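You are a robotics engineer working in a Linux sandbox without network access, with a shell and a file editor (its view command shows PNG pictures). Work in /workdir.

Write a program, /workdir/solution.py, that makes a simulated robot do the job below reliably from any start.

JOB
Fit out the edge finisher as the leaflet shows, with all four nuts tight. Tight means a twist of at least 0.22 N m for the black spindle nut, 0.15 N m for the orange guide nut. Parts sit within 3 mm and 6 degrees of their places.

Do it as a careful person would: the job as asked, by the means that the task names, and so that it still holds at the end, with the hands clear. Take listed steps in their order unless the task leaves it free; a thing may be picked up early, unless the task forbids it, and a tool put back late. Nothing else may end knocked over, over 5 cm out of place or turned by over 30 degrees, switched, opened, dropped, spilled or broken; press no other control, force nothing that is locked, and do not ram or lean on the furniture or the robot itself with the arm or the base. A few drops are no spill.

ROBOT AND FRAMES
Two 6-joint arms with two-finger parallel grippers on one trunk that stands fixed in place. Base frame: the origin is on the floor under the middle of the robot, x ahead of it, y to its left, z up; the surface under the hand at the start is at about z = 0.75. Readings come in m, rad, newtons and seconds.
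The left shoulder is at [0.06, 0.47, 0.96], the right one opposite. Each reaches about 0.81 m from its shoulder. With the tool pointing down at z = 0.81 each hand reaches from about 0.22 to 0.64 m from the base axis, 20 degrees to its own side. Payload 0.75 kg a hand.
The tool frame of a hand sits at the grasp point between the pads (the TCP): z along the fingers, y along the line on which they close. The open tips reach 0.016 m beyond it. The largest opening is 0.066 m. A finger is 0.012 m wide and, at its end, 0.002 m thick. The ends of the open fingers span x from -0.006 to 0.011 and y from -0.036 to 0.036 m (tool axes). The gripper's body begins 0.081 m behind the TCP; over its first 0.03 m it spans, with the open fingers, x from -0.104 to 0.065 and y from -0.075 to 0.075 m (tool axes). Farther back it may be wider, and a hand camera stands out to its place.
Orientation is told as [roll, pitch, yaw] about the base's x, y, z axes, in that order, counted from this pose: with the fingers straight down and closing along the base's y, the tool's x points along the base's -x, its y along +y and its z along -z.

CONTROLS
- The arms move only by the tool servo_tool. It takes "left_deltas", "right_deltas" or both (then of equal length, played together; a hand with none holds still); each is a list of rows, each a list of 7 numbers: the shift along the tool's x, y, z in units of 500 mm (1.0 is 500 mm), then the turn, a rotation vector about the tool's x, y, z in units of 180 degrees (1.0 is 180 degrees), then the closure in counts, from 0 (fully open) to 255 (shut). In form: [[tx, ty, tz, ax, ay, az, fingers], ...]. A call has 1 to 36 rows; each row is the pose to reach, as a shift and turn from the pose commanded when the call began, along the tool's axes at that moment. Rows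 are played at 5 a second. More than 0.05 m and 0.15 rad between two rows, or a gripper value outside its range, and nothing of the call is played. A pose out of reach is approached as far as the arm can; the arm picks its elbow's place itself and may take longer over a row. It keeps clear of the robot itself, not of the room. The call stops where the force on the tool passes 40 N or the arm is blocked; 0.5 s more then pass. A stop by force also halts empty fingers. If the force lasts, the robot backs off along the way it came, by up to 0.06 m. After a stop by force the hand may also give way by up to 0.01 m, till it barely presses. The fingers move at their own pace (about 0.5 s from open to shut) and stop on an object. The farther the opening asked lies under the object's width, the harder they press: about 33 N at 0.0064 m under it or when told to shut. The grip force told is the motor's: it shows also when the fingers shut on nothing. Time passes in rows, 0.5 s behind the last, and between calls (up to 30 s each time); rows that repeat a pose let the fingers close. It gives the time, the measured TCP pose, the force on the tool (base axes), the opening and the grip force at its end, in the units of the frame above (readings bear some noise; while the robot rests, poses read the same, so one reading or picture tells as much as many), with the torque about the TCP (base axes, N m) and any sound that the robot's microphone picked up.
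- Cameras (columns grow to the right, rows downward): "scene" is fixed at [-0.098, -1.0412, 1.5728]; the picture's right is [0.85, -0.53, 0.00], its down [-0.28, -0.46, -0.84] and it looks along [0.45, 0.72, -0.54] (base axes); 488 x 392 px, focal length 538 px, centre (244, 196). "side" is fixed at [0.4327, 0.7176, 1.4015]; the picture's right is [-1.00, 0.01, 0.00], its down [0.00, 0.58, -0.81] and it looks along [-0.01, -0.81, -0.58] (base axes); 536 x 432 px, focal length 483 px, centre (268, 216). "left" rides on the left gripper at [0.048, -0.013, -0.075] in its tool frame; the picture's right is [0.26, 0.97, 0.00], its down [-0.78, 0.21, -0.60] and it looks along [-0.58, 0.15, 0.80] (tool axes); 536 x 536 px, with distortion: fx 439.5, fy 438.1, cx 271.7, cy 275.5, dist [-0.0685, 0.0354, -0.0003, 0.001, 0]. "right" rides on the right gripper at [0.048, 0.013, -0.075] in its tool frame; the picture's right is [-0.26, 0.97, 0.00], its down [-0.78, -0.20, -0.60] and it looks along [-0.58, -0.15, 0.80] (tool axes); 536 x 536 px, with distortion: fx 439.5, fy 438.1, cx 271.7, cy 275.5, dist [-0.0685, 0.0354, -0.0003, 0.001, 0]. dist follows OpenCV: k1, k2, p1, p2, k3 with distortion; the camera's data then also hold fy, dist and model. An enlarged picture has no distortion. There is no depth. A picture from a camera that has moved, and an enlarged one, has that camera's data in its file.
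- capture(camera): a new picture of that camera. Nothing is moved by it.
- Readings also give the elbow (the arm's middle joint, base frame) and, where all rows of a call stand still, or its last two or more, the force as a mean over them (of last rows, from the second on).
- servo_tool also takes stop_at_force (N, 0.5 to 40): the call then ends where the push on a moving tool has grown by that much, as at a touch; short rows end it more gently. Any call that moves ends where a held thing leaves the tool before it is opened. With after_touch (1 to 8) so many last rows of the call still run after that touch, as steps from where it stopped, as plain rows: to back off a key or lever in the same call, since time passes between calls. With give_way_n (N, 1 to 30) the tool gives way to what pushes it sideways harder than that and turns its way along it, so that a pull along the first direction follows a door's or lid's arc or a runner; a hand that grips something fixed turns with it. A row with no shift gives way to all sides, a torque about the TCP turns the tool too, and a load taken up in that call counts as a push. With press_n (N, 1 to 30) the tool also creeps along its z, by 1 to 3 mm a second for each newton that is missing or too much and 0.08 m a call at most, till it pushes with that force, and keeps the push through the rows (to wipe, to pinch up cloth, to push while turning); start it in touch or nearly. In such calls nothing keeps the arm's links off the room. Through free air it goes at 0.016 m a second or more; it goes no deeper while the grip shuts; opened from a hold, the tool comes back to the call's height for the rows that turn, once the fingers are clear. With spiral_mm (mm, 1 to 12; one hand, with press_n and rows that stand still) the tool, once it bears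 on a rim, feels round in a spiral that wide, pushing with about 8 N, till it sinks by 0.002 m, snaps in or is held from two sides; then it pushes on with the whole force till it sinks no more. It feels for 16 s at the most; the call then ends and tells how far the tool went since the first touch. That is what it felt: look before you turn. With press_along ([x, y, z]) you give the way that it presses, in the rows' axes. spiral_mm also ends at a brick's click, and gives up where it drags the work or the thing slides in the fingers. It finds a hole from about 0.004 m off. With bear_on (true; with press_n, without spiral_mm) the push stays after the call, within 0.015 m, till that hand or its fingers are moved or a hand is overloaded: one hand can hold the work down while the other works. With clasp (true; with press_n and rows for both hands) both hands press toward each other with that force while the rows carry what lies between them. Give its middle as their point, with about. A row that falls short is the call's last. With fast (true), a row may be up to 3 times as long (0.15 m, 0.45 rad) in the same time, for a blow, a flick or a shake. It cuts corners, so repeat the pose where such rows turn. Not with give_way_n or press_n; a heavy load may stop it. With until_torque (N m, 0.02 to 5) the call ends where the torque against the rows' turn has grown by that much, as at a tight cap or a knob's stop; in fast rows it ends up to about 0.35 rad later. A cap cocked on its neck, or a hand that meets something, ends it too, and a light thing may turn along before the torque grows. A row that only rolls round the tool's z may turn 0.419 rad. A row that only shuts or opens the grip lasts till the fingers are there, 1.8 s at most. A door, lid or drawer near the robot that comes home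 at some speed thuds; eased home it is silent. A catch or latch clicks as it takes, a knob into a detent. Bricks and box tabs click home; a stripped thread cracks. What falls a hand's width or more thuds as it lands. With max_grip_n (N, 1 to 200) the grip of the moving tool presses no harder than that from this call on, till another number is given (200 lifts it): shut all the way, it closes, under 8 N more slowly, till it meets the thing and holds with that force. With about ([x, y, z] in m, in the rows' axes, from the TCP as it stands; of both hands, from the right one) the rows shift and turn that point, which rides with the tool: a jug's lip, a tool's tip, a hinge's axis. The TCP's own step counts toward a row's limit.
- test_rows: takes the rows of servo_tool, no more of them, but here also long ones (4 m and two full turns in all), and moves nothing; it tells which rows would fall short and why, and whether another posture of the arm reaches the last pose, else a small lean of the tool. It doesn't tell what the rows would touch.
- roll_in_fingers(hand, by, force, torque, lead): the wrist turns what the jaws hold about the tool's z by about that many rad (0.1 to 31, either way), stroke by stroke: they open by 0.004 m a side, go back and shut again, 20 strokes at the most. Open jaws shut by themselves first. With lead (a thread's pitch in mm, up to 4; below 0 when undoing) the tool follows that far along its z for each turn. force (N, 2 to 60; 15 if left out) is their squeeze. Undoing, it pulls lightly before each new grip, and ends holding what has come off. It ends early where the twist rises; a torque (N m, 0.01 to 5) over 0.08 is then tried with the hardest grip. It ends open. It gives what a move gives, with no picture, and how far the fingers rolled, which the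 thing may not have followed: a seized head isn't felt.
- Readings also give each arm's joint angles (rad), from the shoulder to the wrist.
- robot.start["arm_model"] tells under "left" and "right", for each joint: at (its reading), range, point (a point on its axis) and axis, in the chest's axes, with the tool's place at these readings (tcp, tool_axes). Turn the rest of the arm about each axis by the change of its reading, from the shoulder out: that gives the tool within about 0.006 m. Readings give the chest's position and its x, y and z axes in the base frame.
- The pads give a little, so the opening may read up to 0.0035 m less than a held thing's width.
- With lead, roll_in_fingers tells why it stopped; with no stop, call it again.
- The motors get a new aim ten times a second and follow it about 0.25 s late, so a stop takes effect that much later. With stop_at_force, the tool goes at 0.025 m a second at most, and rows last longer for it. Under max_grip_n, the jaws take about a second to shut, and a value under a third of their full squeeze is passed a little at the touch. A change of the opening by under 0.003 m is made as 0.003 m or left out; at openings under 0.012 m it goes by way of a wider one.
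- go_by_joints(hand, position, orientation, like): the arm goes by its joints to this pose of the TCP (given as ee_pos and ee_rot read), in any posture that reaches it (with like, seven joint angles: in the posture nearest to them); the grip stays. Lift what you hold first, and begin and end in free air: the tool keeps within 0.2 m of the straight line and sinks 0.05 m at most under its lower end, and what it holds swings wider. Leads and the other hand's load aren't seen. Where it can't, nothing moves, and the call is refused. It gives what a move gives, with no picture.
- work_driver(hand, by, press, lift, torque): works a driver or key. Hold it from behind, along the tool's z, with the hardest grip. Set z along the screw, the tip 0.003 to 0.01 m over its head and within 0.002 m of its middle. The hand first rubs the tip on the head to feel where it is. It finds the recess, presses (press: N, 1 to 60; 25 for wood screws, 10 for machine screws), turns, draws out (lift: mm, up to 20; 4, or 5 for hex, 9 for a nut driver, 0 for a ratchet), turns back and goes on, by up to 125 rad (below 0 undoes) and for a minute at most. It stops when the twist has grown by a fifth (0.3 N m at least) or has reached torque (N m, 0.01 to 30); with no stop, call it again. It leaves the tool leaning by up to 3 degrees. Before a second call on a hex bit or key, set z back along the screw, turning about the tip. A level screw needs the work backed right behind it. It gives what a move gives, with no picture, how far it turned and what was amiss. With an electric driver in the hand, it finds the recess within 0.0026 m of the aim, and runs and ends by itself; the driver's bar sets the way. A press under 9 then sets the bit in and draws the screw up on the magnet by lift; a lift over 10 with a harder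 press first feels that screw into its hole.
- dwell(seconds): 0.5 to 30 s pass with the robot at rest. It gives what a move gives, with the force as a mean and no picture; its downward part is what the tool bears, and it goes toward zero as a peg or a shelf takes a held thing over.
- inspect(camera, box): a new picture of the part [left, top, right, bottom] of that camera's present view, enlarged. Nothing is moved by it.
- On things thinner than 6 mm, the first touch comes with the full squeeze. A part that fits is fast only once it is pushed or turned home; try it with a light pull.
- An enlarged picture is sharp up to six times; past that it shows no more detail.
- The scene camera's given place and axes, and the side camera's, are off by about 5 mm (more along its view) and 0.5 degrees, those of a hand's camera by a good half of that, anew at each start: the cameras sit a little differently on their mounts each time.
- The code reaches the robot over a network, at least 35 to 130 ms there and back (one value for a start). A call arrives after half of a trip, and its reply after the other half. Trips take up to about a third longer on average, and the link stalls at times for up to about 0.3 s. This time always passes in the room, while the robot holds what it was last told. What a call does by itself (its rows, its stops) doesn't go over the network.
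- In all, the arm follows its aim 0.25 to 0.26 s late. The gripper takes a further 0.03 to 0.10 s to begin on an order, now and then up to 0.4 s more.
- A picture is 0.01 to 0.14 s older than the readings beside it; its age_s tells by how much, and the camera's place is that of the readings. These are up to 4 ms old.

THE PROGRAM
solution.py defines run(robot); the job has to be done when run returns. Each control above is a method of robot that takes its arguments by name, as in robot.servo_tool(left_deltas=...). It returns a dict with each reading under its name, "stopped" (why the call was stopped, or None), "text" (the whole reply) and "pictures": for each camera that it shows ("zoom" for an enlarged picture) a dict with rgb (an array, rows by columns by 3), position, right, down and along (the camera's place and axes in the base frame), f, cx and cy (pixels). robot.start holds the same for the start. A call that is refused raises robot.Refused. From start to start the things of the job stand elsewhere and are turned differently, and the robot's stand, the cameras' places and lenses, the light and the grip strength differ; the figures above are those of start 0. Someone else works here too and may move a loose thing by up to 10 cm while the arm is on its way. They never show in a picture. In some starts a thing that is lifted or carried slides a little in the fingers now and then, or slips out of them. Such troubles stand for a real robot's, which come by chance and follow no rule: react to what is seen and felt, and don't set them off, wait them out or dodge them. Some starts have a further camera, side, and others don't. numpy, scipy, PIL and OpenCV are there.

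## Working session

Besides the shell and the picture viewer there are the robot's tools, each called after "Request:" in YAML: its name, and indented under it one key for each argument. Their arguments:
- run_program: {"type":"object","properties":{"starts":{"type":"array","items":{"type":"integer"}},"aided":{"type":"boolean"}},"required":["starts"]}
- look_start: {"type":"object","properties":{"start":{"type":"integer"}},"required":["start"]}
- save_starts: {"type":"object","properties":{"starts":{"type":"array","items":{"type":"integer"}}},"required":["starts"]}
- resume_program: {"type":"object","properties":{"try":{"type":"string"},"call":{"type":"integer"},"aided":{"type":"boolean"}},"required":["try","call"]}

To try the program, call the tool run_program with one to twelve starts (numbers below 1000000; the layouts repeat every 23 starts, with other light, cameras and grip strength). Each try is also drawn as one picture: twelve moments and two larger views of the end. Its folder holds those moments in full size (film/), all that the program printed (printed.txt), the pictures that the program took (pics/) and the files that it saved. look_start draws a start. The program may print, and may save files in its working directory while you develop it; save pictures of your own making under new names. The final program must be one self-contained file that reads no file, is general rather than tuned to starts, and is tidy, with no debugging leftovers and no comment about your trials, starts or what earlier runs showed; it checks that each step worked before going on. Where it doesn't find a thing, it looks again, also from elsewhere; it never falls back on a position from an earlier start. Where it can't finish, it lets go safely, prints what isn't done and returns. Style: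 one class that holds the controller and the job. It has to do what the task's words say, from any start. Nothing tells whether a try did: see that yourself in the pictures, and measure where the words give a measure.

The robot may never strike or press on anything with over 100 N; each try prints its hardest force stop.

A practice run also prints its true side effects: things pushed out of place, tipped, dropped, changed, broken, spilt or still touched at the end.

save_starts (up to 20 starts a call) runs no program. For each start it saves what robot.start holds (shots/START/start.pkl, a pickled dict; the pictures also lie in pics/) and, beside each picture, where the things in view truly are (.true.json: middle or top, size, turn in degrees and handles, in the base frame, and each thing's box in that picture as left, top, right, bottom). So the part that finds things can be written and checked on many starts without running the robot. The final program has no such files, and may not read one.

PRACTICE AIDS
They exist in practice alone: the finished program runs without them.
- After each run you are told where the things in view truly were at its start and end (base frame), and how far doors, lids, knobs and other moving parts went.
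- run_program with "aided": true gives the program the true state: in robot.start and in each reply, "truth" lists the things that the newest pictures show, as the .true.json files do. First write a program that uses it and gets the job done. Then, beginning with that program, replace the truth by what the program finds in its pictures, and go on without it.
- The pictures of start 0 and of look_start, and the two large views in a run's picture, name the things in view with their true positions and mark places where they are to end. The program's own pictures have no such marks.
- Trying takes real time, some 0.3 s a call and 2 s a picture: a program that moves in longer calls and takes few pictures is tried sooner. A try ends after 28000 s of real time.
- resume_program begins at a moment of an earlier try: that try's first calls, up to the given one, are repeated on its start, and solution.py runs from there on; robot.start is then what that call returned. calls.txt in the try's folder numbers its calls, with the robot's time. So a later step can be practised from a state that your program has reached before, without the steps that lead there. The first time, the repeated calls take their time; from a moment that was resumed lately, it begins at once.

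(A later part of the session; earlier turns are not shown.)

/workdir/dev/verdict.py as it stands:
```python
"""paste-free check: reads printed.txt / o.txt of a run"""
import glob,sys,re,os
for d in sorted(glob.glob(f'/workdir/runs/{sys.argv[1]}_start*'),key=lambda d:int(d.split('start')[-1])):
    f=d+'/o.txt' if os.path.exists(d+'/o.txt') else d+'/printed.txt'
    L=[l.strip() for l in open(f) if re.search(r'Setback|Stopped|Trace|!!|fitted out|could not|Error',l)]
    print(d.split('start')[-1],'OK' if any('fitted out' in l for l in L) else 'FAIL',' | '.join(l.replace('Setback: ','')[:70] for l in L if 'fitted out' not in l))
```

Request:
run_program:
  starts: [57,58,59,60,61,62,63,64,65,66,67,68]
  aided: true

```text
start 57: the simulator could not run this start; take another

start 58: the program ran to its end; ended at 2497 s after 1466 calls; force stops 0; side effects: none; picture: runs/055_start58/film.png
truly, at the start (base frame, m): steel collar middle [0.625, 0.288, 0.754], turned -70.0 degrees; sanding drum middle [0.45, 0.253, 0.771], turned 144.0 degrees; steel collar middle [0.306, 0.115, 0.754], turned 100.0 degrees; steel collar middle [0.61, -0.319, 0.754], turned -178.0 degrees; grooved burnisher middle [0.401, -0.337, 0.766], turned -66.0 degrees; brass spacer middle [0.264, -0.335, 0.756], turned -134.0 degrees; felt buff middle [0.548, -0.217, 0.759], turned -4.0 degrees; steel collar middle [0.364, -0.254, 0.754], turned 6.0 degrees; strap guide middle [0.367, -0.084, 0.756], turned 103.0 degrees; beeswax stick middle [0.616, -0.266, 0.777], turned -165.0 degrees; little gum jar middle [0.655, 0.192, 0.77], turned 18.0 degrees; black spindle nut middle [0.63, 0.089, 0.758], turned 69.0 degrees; orange guide nut middle [0.293, 0.296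, 0.758], turned -22.0 degrees; black spindle nut middle [0.276, -0.137, 0.758], turned 74.0 degrees; orange guide nut middle [0.523, -0.332, 0.758], turned 10.0 degrees; care tray middle [0.446, 0.45, 0.764], turned -90.0 degrees
truly, at the end (base frame, m): steel collar middle [0.507, 0.011, 0.806], turned -99.0 degrees; sanding drum middle [0.507, 0.01, 0.832], turned 164.0 degrees; steel collar middle [0.507, 0.009, 0.857], turned 149.0 degrees; steel collar middle [0.507, -0.09, 0.806], turned -147.0 degrees; grooved burnisher middle [0.507, -0.09, 0.827], turned -86.0 degrees; brass spacer middle [0.507, -0.09, 0.849], turned 166.0 degrees; felt buff middle [0.507, -0.09, 0.864], turned -24.0 degrees; steel collar middle [0.507, -0.091, 0.877], turned 56.0 degrees; strap guide middle [0.434, -0.039, 0.808], turned 90.0 degrees; beeswax stick middle [0.556, -0.146, 0.829], turned 179.0 degrees; little gum jar middle [0.553, 0.063, 0.822], turned -1.0 degrees; black spindle nut middle [0.507, 0.01, 0.87], turned -5.0 degrees; orange guide nut middle [0.435, 0.055, 0.822], turned -67.0 degrees; black spindle nut middle [0.507, -0.09, 0.89], turned -98.0 degrees; orange guide nut middle [0.435, -0.135, 0.822], turned -9.0 degrees; scrap tray middle [0.445, -0.483, 0.763], turned -90.0 degrees

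start 59: the program ran to its end; ended at 2565 s after 1463 calls; force stops 0; side effects: none; picture: runs/055_start59/film.png
truly, at the start (base frame, m): steel collar middle [0.36, 0.166, 0.754], turned 65.0 degrees; sanding drum middle [0.332, 0.344, 0.771], turned 140.0 degrees; steel collar middle [0.611, 0.213, 0.754], turned 146.0 degrees; steel collar middle [0.548, -0.151, 0.754], turned -8.0 degrees; grooved burnisher middle [0.349, -0.035, 0.766], turned -89.0 degrees; brass spacer middle [0.306, -0.139, 0.756], turned 4.0 degrees; felt buff middle [0.364, 0.045, 0.759], turned -120.0 degrees; steel collar middle [0.6, 0.016, 0.754], turned 132.0 degrees; strap guide middle [0.293, 0.112, 0.756], turned 90.0 degrees; beeswax stick middle [0.636, -0.168, 0.777], turned -115.0 degrees; little gum jar middle [0.45, 0.299, 0.77], turned 60.0 degrees; black spindle nut middle [0.433, 0.382, 0.758], turned -116.0 degrees; orange guide nut middle [0.63, 0.337, 0.758], turned 73.0 degrees; black spindle nut middle [0.394, -0.216, 0.758], turned 72.0 degrees; orange guide nut middle [0.392, -0.091, 0.758], turned -8.0 degrees
truly, at the end (base frame, m): steel collar middle [0.506, 0.11, 0.806], turned 74.0 degrees; sanding drum middle [0.507, 0.11, 0.832], turned 121.0 degrees; steel collar middle [0.507, 0.11, 0.857], turned -174.0 degrees; steel collar middle [0.508, 0.01, 0.877], turned 8.0 degrees; grooved burnisher middle [0.507, 0.01, 0.827], turned -79.0 degrees; brass spacer middle [0.507, 0.011, 0.849], turned 25.0 degrees; felt buff middle [0.507, 0.01, 0.864], turned -140.0 degrees; steel collar middle [0.508, 0.01, 0.806], turned 145.0 degrees; strap guide middle [0.435, 0.061, 0.808], turned 90.0 degrees; beeswax stick middle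 [0.554, -0.046, 0.829], turned -91.0 degrees; little gum jar middle [0.553, 0.164, 0.822], turned 50.0 degrees; black spindle nut middle [0.507, 0.11, 0.87], turned 150.0 degrees; orange guide nut middle [0.435, 0.155, 0.822], turned 1.0 degrees; black spindle nut middle [0.507, 0.01, 0.89], turned -39.0 degrees; orange guide nut middle [0.435, -0.035, 0.822], turned -40.0 degrees; scrap tray middle [0.445, -0.383, 0.763], turned -90.0 degrees

start 60: the program ran to its end; ended at 2249 s after 1246 calls; force stops 0; side effects: none; picture: runs/055_start60/film.png
truly, at the start (base frame, m): steel collar middle [0.526, 0.136, 0.756], turned 128.0 degrees; sanding drum middle [0.335, 0.224, 0.771], turned 144.0 degrees; steel collar middle [0.23, 0.348, 0.754], turned 46.0 degrees; steel collar middle [0.237, -0.08, 0.754], turned -105.0 degrees; grooved burnisher middle [0.237, -0.261, 0.766], turned 124.0 degrees; brass spacer middle [0.334, -0.216, 0.756], turned 9.0 degrees; felt buff middle [0.495, -0.102, 0.759], turned -22.0 degrees; steel collar middle [0.296, -0.147, 0.754], turned -167.0 degrees; strap guide middle [0.231, 0.095, 0.756], turned 102.0 degrees; beeswax stick middle [0.444, -0.234, 0.777], turned 158.0 degrees; little gum jar middle [0.461, 0.228, 0.77], turned -26.0 degrees; black spindle nut middle [0.23, 0.249, 0.758], turned 93.0 degrees; orange guide nut middle [0.376, 0.364, 0.758], turned 92.0 degrees; black spindle nut middle [0.3, -0.09, 0.758], turned 97.0 degrees; orange guide nut middle [0.24, -0.13, 0.758], turned -101.0 degrees; scrap tray middle [0.345, -0.383, 0.763], turned -90.0 degrees
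truly, at the end (base frame, m): steel collar middle [0.407, 0.011, 0.877], turned -131.0 degrees; sanding drum middle [0.407, 0.11, 0.832], turned 173.0 degrees; steel collar middle [0.406, 0.11, 0.806], turned -4.0 degrees; steel collar middle [0.407, 0.111, 0.857], turned -155.0 degrees; grooved burnisher middle [0.406, 0.01, 0.827], turned 34.0 degrees; brass spacer middle [0.407, 0.01, 0.849], turned 60.0 degrees; felt buff middle [0.407, 0.01, 0.864], turned -53.0 degrees; steel collar middle [0.408, 0.01, 0.806], turned 153.0 degrees; strap guide middle [0.334, 0.061, 0.808], turned 90.0 degrees; beeswax stick middle [0.454, -0.046, 0.829], turned 180.0 degrees; little gum jar middle [0.452, 0.162, 0.822], turned 4.0 degrees; black spindle nut middle [0.407, 0.11, 0.87], turned -56.0 degrees; orange guide nut middle [0.335, 0.155, 0.822], turned 27.0 degrees; black spindle nut middle [0.407, 0.01, 0.89], turned -47.0 degrees; orange guide nut middle [0.335, -0.035, 0.822], turned -81.0 degrees; green casket middle [0.378, -0.57, 0.792], turned -90.0 degrees

start 61: the simulator could not run this start; take another

start 62: the program ran to its end; ended at 2787 s after 1570 calls; force stops 0; side effects: none; picture: runs/055_start62/film.png
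truly, at the start (base frame, m): steel collar middle [0.617, 0.325, 0.754], turned 86.0 degrees; sanding drum middle [0.523, 0.337, 0.771], turned 114.0 degrees; steel collar middle [0.596, 0.045, 0.754], turned 81.0 degrees; steel collar middle [0.568, -0.095, 0.754], turned -38.0 degrees; grooved burnisher middle [0.433, -0.169, 0.766], turned 82.0 degrees; brass spacer middle [0.39, -0.231, 0.756], turned 83.0 degrees; felt buff middle [0.525, -0.181, 0.759], turned -167.0 degrees; steel collar middle [0.616, -0.205, 0.754], turned -136.0 degrees; strap guide middle [0.358, -0.041, 0.756], turned -90.0 degrees; beeswax stick middle [0.413, -0.102, 0.777], turned 104.0 degrees; little gum jar middle [0.337, 0.375, 0.77], turned 123.0 degrees; black spindle nut middle [0.381, 0.158, 0.758], turned -132.0 degrees; orange guide nut middle [0.293, 0.265, 0.758], turned -111.0 degrees; black spindle nut middle [0.291, -0.149, 0.758], turned -83.0 degrees; orange guide nut middle [0.457, -0.09, 0.758], turned 83.0 degrees; scrap tray middle [0.445, -0.383, 0.763], turned -90.0 degrees
truly, at the end (base frame, m): steel collar middle [0.507, 0.11, 0.806], turned 56.0 degrees; sanding drum middle [0.507, 0.11, 0.832], turned 94.0 degrees; steel collar middle [0.508, 0.01, 0.806], turned 95.0 degrees; steel collar middle [0.507, 0.111, 0.857], turned -18.0 degrees; grooved burnisher middle [0.507, 0.01, 0.827], turned 145.0 degrees; brass spacer middle [0.507, 0.01, 0.849], turned 152.0 degrees; felt buff middle [0.507, 0.01, 0.864], turned -119.0 degrees; steel collar middle [0.507, 0.01, 0.877], turned -96.0 degrees; strap guide middle [0.436, 0.06, 0.808], turned -90.0 degrees; beeswax stick middle [0.555, -0.046, 0.829], turned 0.0 degrees; little gum jar middle [0.554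, 0.163, 0.822], turned 112.0 degrees; black spindle nut middle [0.507, 0.11, 0.87], turned 120.0 degrees; orange guide nut middle [0.435, 0.155, 0.822], turned 90.0 degrees; black spindle nut middle [0.507, 0.01, 0.89], turned -125.0 degrees; orange guide nut middle [0.435, -0.035, 0.822], turned 13.0 degrees; scrap tray middle [0.445, -0.383, 0.763], turned -90.0 degrees

start 63: the simulator could not run this start; take another

start 64: the program ran to its end; ended at 2699 s after 1574 calls; force stops 0; side effects: none; picture: runs/055_start64/film.png
truly, at the start (base frame, m): steel collar middle [0.446, 0.186, 0.754], turned 166.0 degrees; sanding drum middle [0.297, 0.198, 0.771], turned -11.0 degrees; steel collar middle [0.333, 0.017, 0.754], turned -9.0 degrees; steel collar middle [0.599, -0.197, 0.754], turned -99.0 degrees; grooved burnisher middle [0.606, -0.279, 0.766], turned -47.0 degrees; brass spacer middle [0.659, -0.345, 0.756], turned -60.0 degrees; felt buff middle [0.491, -0.34, 0.759], turned 163.0 degrees; steel collar middle [0.306, -0.429, 0.754], turned 89.0 degrees; strap guide middle [0.294, -0.158, 0.756], turned -88.0 degrees; beeswax stick middle [0.422, -0.331, 0.777], turned -30.0 degrees; little gum jar middle [0.388, 0.03, 0.77], turned 16.0 degrees; black spindle nut middle [0.526, 0.074, 0.758], turned 168.0 degrees; orange guide nut middle [0.288, 0.102, 0.758], turned 44.0 degrees; black spindle nut middle [0.296, -0.364, 0.758], turned 75.0 degrees; orange guide nut middle [0.352, -0.301, 0.758], turned -148.0 degrees
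truly, at the end (base frame, m): steel collar middle [0.507, -0.091, 0.857], turned 125.0 degrees; sanding drum middle [0.507, -0.09, 0.832], turned -41.0 degrees; steel collar middle [0.506, -0.09, 0.806], turned -30.0 degrees; steel collar middle [0.507, -0.19, 0.877], turned -85.0 degrees; grooved burnisher middle [0.507, -0.19, 0.827], turned 42.0 degrees; brass spacer middle [0.507, -0.19, 0.849], turned -41.0 degrees; felt buff middle [0.507, -0.19, 0.864], turned 173.0 degrees; steel collar middle [0.507, -0.19, 0.806], turned 178.0 degrees; strap guide middle [0.435, -0.14, 0.808], turned -90.0 degrees; beeswax stick middle [0.555, -0.246, 0.829], turned -90.0 degrees; little gum jar middle [0.553, -0.037, 0.822], turned 26.0 degrees; black spindle nut middle [0.507, -0.19, 0.89], turned -25.0 degrees; orange guide nut middle [0.435, -0.235, 0.822], turned -30.0 degrees; black spindle nut middle [0.507, -0.09, 0.87], turned -36.0 degrees; orange guide nut middle [0.435, -0.045, 0.822], turned -155.0 degrees; scrap tray middle [0.445, -0.583, 0.763], turned -90.0 degrees

start 65: the program ran to its end; ended at 2955 s after 1715 calls; force stops 0; side effects: none; picture: runs/055_start65/film.png
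truly, at the start (base frame, m): steel collar middle [0.349, 0.214, 0.754], turned 179.0 degrees; sanding drum middle [0.654, 0.105, 0.771], turned -15.0 degrees; steel collar middle [0.637, 0.329, 0.754], turned -173.0 degrees; steel collar middle [0.421, -0.06, 0.754], turned 90.0 degrees; grooved burnisher middle [0.352, -0.154, 0.766], turned 133.0 degrees; brass spacer middle [0.35, 0.049, 0.756], turned 111.0 degrees; felt buff middle [0.561, -0.201, 0.759], turned 85.0 degrees; steel collar middle [0.444, -0.158, 0.754], turned -144.0 degrees; strap guide middle [0.429, 0.163, 0.756], turned -91.0 degrees; beeswax stick middle [0.654, -0.279, 0.777], turned -5.0 degrees; little gum jar middle [0.553, 0.248, 0.77], turned -150.0 degrees; black spindle nut middle [0.481, 0.325, 0.758], turned -175.0 degrees; orange guide nut middle [0.485, 0.162, 0.758], turned 110.0 degrees; black spindle nut middle [0.373, -0.264, 0.758], turned -175.0 degrees; orange guide nut middle [0.66, -0.163, 0.758], turned -162.0 degrees; scrap tray middle [0.495, -0.433, 0.763], turned -90.0 degrees
truly, at the end (base frame, m): steel collar middle [0.557, -0.04, 0.877], turned 96.0 degrees; sanding drum middle [0.557, 0.06, 0.832], turned -33.0 degrees; steel collar middle [0.557, 0.061, 0.806], turned 156.0 degrees; steel collar middle [0.558, 0.06, 0.857], turned 95.0 degrees; grooved burnisher middle [0.557, -0.041, 0.827], turned 73.0 degrees; brass spacer middle [0.557, -0.041, 0.849], turned 71.0 degrees; felt buff middle [0.557, -0.04, 0.864], turned 125.0 degrees; strap guide middle [0.486, 0.01, 0.808], turned -90.0 degrees; beeswax stick middle [0.606, -0.097, 0.829], turned 0.0 degrees; little gum jar middle [0.603, 0.113, 0.822], turned -140.0 degrees; black spindle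 nut middle [0.557, 0.06, 0.87], turned 63.0 degrees; orange guide nut middle [0.485, 0.105, 0.822], turned 132.0 degrees; black spindle nut middle [0.557, -0.04, 0.89], turned 51.0 degrees; orange guide nut middle [0.485, -0.085, 0.822], turned 161.0 degrees; scrap tray middle [0.495, -0.433, 0.763], turned -90.0 degrees; care tray middle [0.496, 0.5, 0.764], turned -90.0 degrees

start 66: the program ran to its end; ended at 2384 s after 1398 calls; force stops 0; side effects: none; picture: runs/055_start66/film.png
truly, at the start (base frame, m): steel collar middle [0.532, 0.242, 0.754], turned 26.0 degrees; sanding drum middle [0.467, 0.392, 0.771], turned -152.0 degrees; steel collar middle [0.448, 0.306, 0.754], turned -72.0 degrees; steel collar middle [0.514, -0.248, 0.754], turned -74.0 degrees; grooved burnisher middle [0.3, -0.232, 0.766], turned 162.0 degrees; brass spacer middle [0.298, -0.084, 0.756], turned 26.0 degrees; felt buff middle [0.366, -0.115, 0.759], turned 154.0 degrees; steel collar middle [0.579, -0.171, 0.754], turned -43.0 degrees; strap guide middle [0.284, 0.108, 0.756], turned -116.0 degrees; beeswax stick middle [0.245, -0.038, 0.777], turned -90.0 degrees; little gum jar middle [0.3, 0.399, 0.77], turned 180.0 degrees; black spindle nut middle [0.551, 0.338, 0.758], turned 29.0 degrees; orange guide nut middle [0.287, 0.299, 0.758], turned -94.0 degrees; black spindle nut middle [0.217, -0.266, 0.758], turned -172.0 degrees; orange guide nut middle [0.504, -0.11, 0.758], turned -153.0 degrees; scrap tray middle [0.395, -0.383, 0.763], turned -90.0 degrees
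truly, at the end (base frame, m): steel collar middle [0.457, 0.01, 0.806], turned 16.0 degrees; sanding drum middle [0.457, 0.111, 0.832], turned -138.0 degrees; steel collar middle [0.457, 0.111, 0.806], turned -91.0 degrees; steel collar middle [0.456, 0.11, 0.857], turned -25.0 degrees; grooved burnisher middle [0.457, 0.009, 0.827], turned 102.0 degrees; brass spacer middle [0.457, 0.01, 0.849], turned 46.0 degrees; felt buff middle [0.457, 0.01, 0.864], turned 124.0 degrees; steel collar middle [0.457, 0.009, 0.877], turned -24.0 degrees; strap guide middle [0.386, 0.06, 0.808], turned -90.0 degrees; beeswax stick middle [0.505, -0.047, 0.829], turned -90.0 degrees; little gum jar middle [0.502, 0.164, 0.822], turned 169.0 degrees; black spindle nut middle [0.457, 0.11, 0.87], turned -109.0 degrees; orange guide nut middle [0.385, 0.155, 0.822], turned -123.0 degrees; black spindle nut middle [0.457, 0.01, 0.89], turned 54.0 degrees; orange guide nut middle [0.385, -0.035, 0.822], turned 123.0 degrees; green casket middle [0.428, -0.57, 0.792], turned -90.0 degrees

start 67: the program ran to its end; ended at 2718 s after 1564 calls; force stops 0; side effects: none; picture: runs/055_start67/film.png
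truly, at the start (base frame, m): steel collar middle [0.333, 0.351, 0.754], turned -68.0 degrees; sanding drum middle [0.556, 0.291, 0.771], turned -170.0 degrees; steel collar middle [0.387, 0.266, 0.754], turned 171.0 degrees; steel collar middle [0.341, -0.231, 0.754], turned -30.0 degrees; grooved burnisher middle [0.275, -0.188, 0.766], turned -74.0 degrees; brass spacer middle [0.604, 0.052, 0.756], turned 163.0 degrees; felt buff middle [0.637, -0.144, 0.759], turned 52.0 degrees; steel collar middle [0.508, -0.218, 0.754], turned -2.0 degrees; strap guide middle [0.316, 0.005, 0.756], turned 72.0 degrees; beeswax stick middle [0.616, -0.241, 0.777], turned -49.0 degrees; little gum jar middle [0.327, 0.275, 0.77], turned -69.0 degrees; black spindle nut middle [0.407, 0.394, 0.758], turned -8.0 degrees; orange guide nut middle [0.402, 0.21, 0.758], turned -99.0 degrees; black spindle nut middle [0.515, -0.102, 0.758], turned 180.0 degrees; orange guide nut middle [0.362, -0.165, 0.758], turned 85.0 degrees; scrap tray middle [0.445, -0.383, 0.763], turned -90.0 degrees
truly, at the end (base frame, m): steel collar middle [0.507, 0.11, 0.857], turned -37.0 degrees; sanding drum middle [0.506, 0.11, 0.832], turned 171.0 degrees; steel collar middle [0.507, 0.111, 0.806], turned 161.0 degrees; steel collar middle [0.508, 0.01, 0.877], turned -83.0 degrees; grooved burnisher middle [0.507, 0.01, 0.827], turned -144.0 degrees; brass spacer middle [0.507, 0.01, 0.849], turned 145.0 degrees; felt buff middle [0.507, 0.01, 0.864], turned 71.0 degrees; steel collar middle [0.507, 0.01, 0.806], turned -22.0 degrees; strap guide middle [0.435, 0.061, 0.808], turned 90.0 degrees; beeswax stick middle [0.555, -0.046, 0.829], turned -91.0 degrees; little gum jar middle [0.553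, 0.163, 0.822], turned -59.0 degrees; black spindle nut middle [0.507, 0.11, 0.87], turned -129.0 degrees; orange guide nut middle [0.435, 0.155, 0.822], turned -136.0 degrees; black spindle nut middle [0.507, 0.01, 0.89], turned 54.0 degrees; orange guide nut middle [0.435, -0.035, 0.822], turned 9.0 degrees; care tray middle [0.446, 0.55, 0.764], turned -90.0 degrees

start 68: the program ran to its end; ended at 2455 s after 1401 calls; force stops 0; side effects: none; picture: runs/055_start68/film.png
truly, at the start (base frame, m): steel collar middle [0.555, 0.092, 0.754], turned -7.0 degrees; sanding drum middle [0.408, 0.145, 0.771], turned 176.0 degrees; steel collar middle [0.291, 0.078, 0.754], turned 93.0 degrees; steel collar middle [0.389, -0.29, 0.754], turned -47.0 degrees; grooved burnisher middle [0.592, -0.309, 0.766], turned -101.0 degrees; brass spacer middle [0.335, -0.039, 0.756], turned 85.0 degrees; felt buff middle [0.586, -0.201, 0.759], turned -64.0 degrees; steel collar middle [0.264, -0.272, 0.754], turned 33.0 degrees; strap guide middle [0.272, -0.104, 0.756], turned -88.0 degrees; beeswax stick middle [0.405, -0.353, 0.777], turned 77.0 degrees; little gum jar middle [0.554, 0.151, 0.77], turned 15.0 degrees; black spindle nut middle [0.374, 0.211, 0.758], turned -125.0 degrees; orange guide nut middle [0.218, 0.086, 0.758], turned 89.0 degrees; black spindle nut middle [0.517, -0.265, 0.758], turned 92.0 degrees; orange guide nut middle [0.537, -0.372, 0.758], turned -124.0 degrees; care tray middle [0.396, 0.4, 0.764], turned -90.0 degrees
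truly, at the end (base frame, m): steel collar middle [0.457, -0.14, 0.877], turned 25.0 degrees; sanding drum middle [0.457, -0.04, 0.832], turned -154.0 degrees; steel collar middle [0.457, -0.041, 0.806], turned 72.0 degrees; steel collar middle [0.457, -0.14, 0.806], turned 4.0 degrees; grooved burnisher middle [0.458, -0.14, 0.827], turned -56.0 degrees; brass spacer middle [0.457, -0.141, 0.849], turned 125.0 degrees; felt buff middle [0.457, -0.14, 0.864], turned -3.0 degrees; steel collar middle [0.458, -0.04, 0.857], turned -7.0 degrees; strap guide middle [0.386, -0.09, 0.808], turned -90.0 degrees; beeswax stick middle [0.504, -0.197, 0.829], turned 90.0 degrees; little gum jar middle [0.502, 0.014, 0.822], turned -5.0 degrees; black spindle nut middle [0.457, -0.14, 0.89], turned 111.0 degrees; orange guide nut middle [0.385, -0.185, 0.822], turned 95.0 degrees; black spindle nut middle [0.457, -0.04, 0.87], turned 31.0 degrees; orange guide nut middle [0.385, 0.005, 0.822], turned -103.0 degrees; scrap tray middle [0.395, -0.533, 0.763], turned -90.0 degrees
```

```bash
cd /workdir; python3 dev/verdict.py 055; ls runs | grep 055; for s in 57 61 63; do ls runs/055_start$s 2>/dev/null | head -5; done; grep -h "guide" runs/055_start58/o.txt | head -3 | cut -c1-150; awk '/SAVED mid12/{f=1} /SAVED mid13/{f=0} f' runs/055_start58/o.txt | cut -c1-160 | tail -12
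```

```text
57 FAIL 
58 OK #1201    !! force left [-19.1, 20.1, 5.1]
59 OK the black nut is no longer where it was.
60 OK 
61 FAIL #120    !! stopped in row 5 (right hand): the held thing left the tool | the right arm did not get where it was sent (stopped in row 5 (right h | #525    !! stopped in row 7 (right hand): the held thing left the tool | the right arm did not get where it was sent (stopped in row 7 (right h
62 OK the burnisher is no longer where it was.
63 FAIL the spacer is no longer where it was.
64 OK there is no room to take the collar to where it is needed.
65 OK #282    !! stopped in row 5 (right hand): the held thing left the tool | the right arm did not get where it was sent (stopped in row 5 (right h | #657    !! stopped in row 4 (right hand): the held thing left the tool | the right arm did not get where it was sent (stopped in row 4 (right h
66 OK the drum is no longer where it was.
67 OK the orange nut is no longer where it was.
68 OK the collar is no longer where it was. | #577    !! stopped in row 11 (left hand): the held thing left the tool | the left arm did not get where it was sent (stopped in row 11 (left ha
055_start57
055_start58
055_start59
055_start60
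055_start61
055_start62
055_start63
055_start64
055_start65
055_start66
055_start67
055_start68
m_0176.pkl
m_0348.pkl
m_0354.pkl
m_0371.pkl
m_0563.pkl
m_0185.pkl
m_0216.pkl
m_0223.pkl
m_0234.pkl
m_0480.pkl
m_0364.pkl
m_0371.pkl
m_0470.pkl
m_0476.pkl
m_0478.pkl
#1055 PLAN guide left lean 0.30 z 4.5 from [-127.  -44.] yaw -1.34 w 39 c 3.2 to [-60.   0.   0.] yaw -1.57 c 5.2 
SAVED mid12.pkl at call 1055
#1055 PLAN guide left lean 0.30 z 4.5 from [-127.  -44.] yaw -1.34 w 39 c 3.2 to [-60.   0.   0.] yaw -1.57 c 5.2 
#1061    locate d [ 2.4 -1.8  0.1] [-0.  0.  0.] share 0.89 at [-128.6  -46.8  -51.9] tilt [ 0. -0.] w 39.3 ([0.367, -0.084, 0.756], 103.0, 0)
#1070    see_hold d [-0.7 -0.2  1.1] [0.1 0.1 0.1] share 0.89 at [-128.7  -46.9  -26.2] tilt [-0.2  0.1] w 23.0 ([0.367, -0.085, 0.781], 103.0, 0)
#1079    see_hold d [ 0.6 -0.1  0. ] [ 0.1  0.1 -0. ] share 0.86 at [-59.8  -1.2  34.1] tilt [ 0.2 -0.3] w 23.0 ([0.436, -0.039, 0.842], 90.0, 1)
#1081    sight [0. 0. 0.] [0. 0. 0.]
#1087    sink left 0.6 in 4 F [2.0, -4.0, 2.0] [-60.1  -0.8  19.2]
#1089    see_hold d [-0.1  0.  -0.3] [0.1 0.2 0. ] share 0.87 at [-60.1  -0.7  18.8] tilt [ 0.5 -0.4] w 23.0 ([0.436, -0.039, 0.827], 90.0, 1)
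#1094    sink left -0.3 in 4 F [4.0, -8.0, 4.0] [-62.   -0.9   0.7]
#1094    let go at [-62.   -0.9   0.7] tilt [ 0.7 -0.4] F [4.0, -8.0, 4.0]
#1099    gauge d [ 0.4 -1.9 -0.2] [-0.   0.1  0.1] share 0.85 at [-61.7  -0.4  -0.2] tilt [ 0.  -0.1] w 34.0 ([0.434, -0.039, 0.808], 90.0, 0)
```

```bash
cd /workdir; for s in 57 61 63; do echo == $s; ls runs/055_start$s | grep -v '^[om]_\|^mid' | tr '\n' ' '; tail -5 runs/055_start$s/o.txt | cut -c1-180; ls -la --time-style=full-iso runs/055_start$s/o.txt | awk '{print $7}'; done; for s in 58 59 60 62 64 68; do ls -la --time-style=full-iso runs/055_start$s/o.txt | awk '{print $7}'; done; free -m; df -h /workdir | tail -1; du -sh runs
```

```text
== 57
o.txt pics printed.txt solution.py #776    gauge d [ 0.5  0.3 -0.2] [-0.2  0.1 -0. ] share 0.76 at [12.8 49.9 65.1] tilt [0.2 0.1] w 45.8 ([0.457, 0.16, 0.875], -164.0, 0)
#779       stroke Tz -0.00 T [0.06, 0.1, 0.0] F [11.0, -6.0, -2.0] yaw -3.07 w 32.8
#785    gauge d [ 0.5  0.4 -0. ] [-0.2  0.1 -0. ] share 0.75 at [12.8 50.  64. ] tilt [0.2 0.1] w 45.8 ([0.457, 0.16, 0.874], -75.0, 0)
#788       stroke Tz -0.02 T [-0.19, -0.09, 0.02] F [5.0, -4.0, -2.0] yaw -3.07 w 33.1
#793    gauge d [0.6 0.3 0. ] [-0.3 -0.1 -0. ] share 0.71 at [12.8 49.9 62.9] tilt [0.1 0.3] w 46.1 ([0.457, 0.16, 0.873], 12.0, 0)
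01:26:11.621526528
== 61
o.txt pics printed.txt solution.py #538    gauge d [ 3.8 -0.9 -2.4] [0.1 0.5 0. ] share 0.12 at [ 15.7 -48.2  51.6] tilt [0.4 0.3] w 8.0 ([0.219, -0.1, 0.774], 119.0, 90)
#540    gauge d [ 1.2 -0.3 -4. ] [-0.3 -0.6  0. ] share 0.10 at [ 13.3 -49.4  65. ] tilt [-0.7 -0.1] w 8.0 ([0.219, -0.1, 0.774], 119.0, 90)
#542    gauge d [ 2.1 -2.7  0.4] [0.2 0.2 0. ] share 0.10 at [ 15.5 -50.8  84.4] tilt [ 0.3 -0. ] w 8.0 ([0.219, -0.1, 0.774], 119.0, 90)
#544    gauge d [ 3.   1.5 -3.6] [-0.1 -0.2 -0. ] share 0.16 at [ 13.6 -46.9  95.4] tilt [-0.2 -0. ] w 8.0 ([0.219, -0.1, 0.774], 119.0, 90)
#589 STOCK missing ['burnisher'] weakest [('orange nut', 2.41), ('felt', 2.54), ('collar', 2.62)]
01:25:46.862878674
== 63
o.txt pics printed.txt solution.py #753    let go at [12.  49.9 68.5] tilt [0.1 0. ] F [4.0, -5.0, -2.0]
#755 STROKES left lean 0.0 [ 1.74 -3.06]
#764    gauge d [-0.2 -0.  -0.2] [-0.1  0.   0. ] share 0.74 at [12.  50.1 68.3] tilt [0.1 0.1] w 46.2 ([0.457, 0.16, 0.878], -92.0, 0)
#767       stroke Tz -0.03 T [0.24, 0.04, 0.03] F [7.0, -6.0, -0.0] yaw -3.06 w 32.5
#774    gauge d [-0.3 -0.4  0.1] [-0.  -0.1 -0. ] share 0.73 at [11.7 49.8 67.3] tilt [-0.   0.1] w 45.8 ([0.457, 0.16, 0.877], -7.0, 0)
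01:26:13.085526462
01:49:18.173464260
01:50:10.157461925
01:45:50.109473604
01:55:34.317447367
01:51:47.569457550
01:48:49.013465569
               total        used        free      shared  buff/cache   available
Mem:            3984         412        2641          13        1189        3572
Swap:              0           0           0
/dev/vda        252G   16G   66G  20% /
14G	runs
```

```bash
cd /workdir; dmesg 2>/dev/null | grep -i "oom\|killed" | tail -5; cat runs/055_start57/printed.txt | tail -3; grep -B3 -A2 "left the tool; the commanded pose is now the measured one None" runs/055_start6[158]/o.txt | cut -d/ -f2- | cut -c7-190 | grep -v Setback
```

```text
art61/o.txt-#111 RESCUE rake spacer left at [102. -39.] cost 4.4 lean 0.68 head -0.03 cant 0.60 [  -0. -120.    0.]
art61/o.txt-#111 PLAN guide right lean 0.40 z 4.8 from [-149.   96.] yaw 1.67 w 35 c 1.5 to [102. -39. -52.] yaw 0.00 c 7.0 
art61/o.txt-#115    locate d [ 0.9 -0.6  0.2] [-0.  -0.2  0. ] share 0.86 at [-148.4   96.5  -51.8] tilt [-0.  -0.2] w 35.1 ([0.297, 0.106, 0.756], -85.0, 0)
art61/o.txt:#120    !! stopped in row 5 (right hand): the held thing left the tool; the commanded pose is now the measured one None
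art61/o.txt-#166 STOCK missing [] weakest [('burnisher', 2.3), ('orange nut', 2.39), ('spacer', 2.44)]

art61/o.txt-#509 PLAN burnisher right lean 0.10 z 13.3 from [-202. -226.] yaw 1.57 w 66 c 1.5 to [ 12. -50.   9.] yaw 0.87 c 1.2 
art61/o.txt-#515    locate d [ 0.4 -0.5  0.4] [-0.  -0.2 -0. ] share 0.83 at [-201.6 -225.8  -51.6] tilt [-0.  -0.2] w 65.9 ([0.243, -0.216, 0.766], 17.0, 0)
art61/o.txt-#523    see_hold d [-0.1 -0.4  1.4] [-0.1  0.2 -0. ] share 0.82 at [-202.6 -225.3  -26.8] tilt [0.1 0.5] w 46.6 ([0.243, -0.215, 0.79], 17.0, 0)
art61/o.txt:#525    !! stopped in row 7 (right hand): the held thing left the tool; the commanded pose is now the measured one None
art61/o.txt-#532    gauge d [ 2.8 -0.6 -1.1] [0.1 0.2 0. ] share 0.11 at [ 14.7 -48.6   7.9] tilt [0.2 0.1] w 8.0 ([0.219, -0.1, 0.774], 119.0, 90)

art65/o.txt-SAVED mid3.pkl at call 270
art65/o.txt-#270 PLAN collar right lean 0.50 z 4.1 from [-123.  -69.] yaw 0.35 w 50 c 3.8 to [ 12. -50.   0.] yaw 0.70 c 3.4 
art65/o.txt-#276    locate d [-0.8 -0.3  0.3] [-0.  -0.1  0. ] share 0.81 at [-124.1  -69.9  -51.7] tilt [-0.1  0. ] w 49.9 ([0.421, -0.06, 0.754], 90.0, 0)
art65/o.txt:#282    !! stopped in row 5 (right hand): the held thing left the tool; the commanded pose is now the measured one None
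art65/o.txt-#289    gauge d [1.5 0.5 3.5] [-0.  0. -0.] share 0.04 at [ 13.  -48.6   3.5] tilt [0.  0.1] w 7.9 ([0.557, 0.061, 0.806], 156.0, 0)

art65/o.txt-#641 PLAN collar right lean 0.50 z 4.1 from [-196.  109.] yaw 1.05 w 50 c 3.1 to [ 12. -50.  71.] yaw 0.70 c 3.3 
art65/o.txt-#647    locate d [ 0.2 -0.   0.4] [ 0.  -0.2  0. ] share 0.84 at [-195.6  108.8  -51.6] tilt [-0.1 -0.1] w 49.5 ([0.35, 0.119, 0.754], 170.0, 0)
art65/o.txt-#656    see_hold d [-0.2  1.6  1.4] [ 0.1 -0.1  0. ] share 0.88 at [-198.4  106.8  -30.7] tilt [0.4 0.6] w 30.6 ([0.347, 0.117, 0.775], 170.0, 1)
art65/o.txt:#657    !! stopped in row 4 (right hand): the held thing left the tool; the commanded pose is now the measured one None
art65/o.txt-#664    gauge d [-3.   0.5  2.7] [-0.1 -0.3  0. ] share 0.15 at [  9.6 -51.6  73.7] tilt [-0.3 -0.1] w 7.9 ([0.557, -0.04, 0.806], 174.0, 0)

art68/o.txt-#562 PLAN collar left lean 0.30 z 3.5 from [110. 182.] yaw -0.87 w 50 c 1.2 to [-129.   89.  -52.] yaw -0.87 c 1.2 RELAY
art68/o.txt-#568    locate d [-0.1 -0.2 -0.5] [-0.   0.3 -0. ] share 0.71 at [110.  182.2 -52.5] tilt [ 0.2 -0.2] w 50.0 ([0.555, 0.092, 0.754], -7.0, 0)
art68/o.txt-#575    see_hold d [ 1.2 -0.3 -0.7] [0.1 0.1 0. ] share 0.78 at [111.5 180.1 -28. ] tilt [-0.1 -0.1] w 30.2 ([0.557, 0.09, 0.78], -7.0, 0)
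art68/o.txt:#577    !! stopped in row 11 (left hand): the held thing left the tool; the commanded pose is now the measured one None
art68/o.txt-#584    gauge d [-3.4  0.6  0.6] [ 0. -0. -0.] share 0.14 at [  9.2 -51.7  71.6] tilt [ 0. -0.] w 49.9 ([0.457, -0.14, 0.806], 4.0, 0)
```

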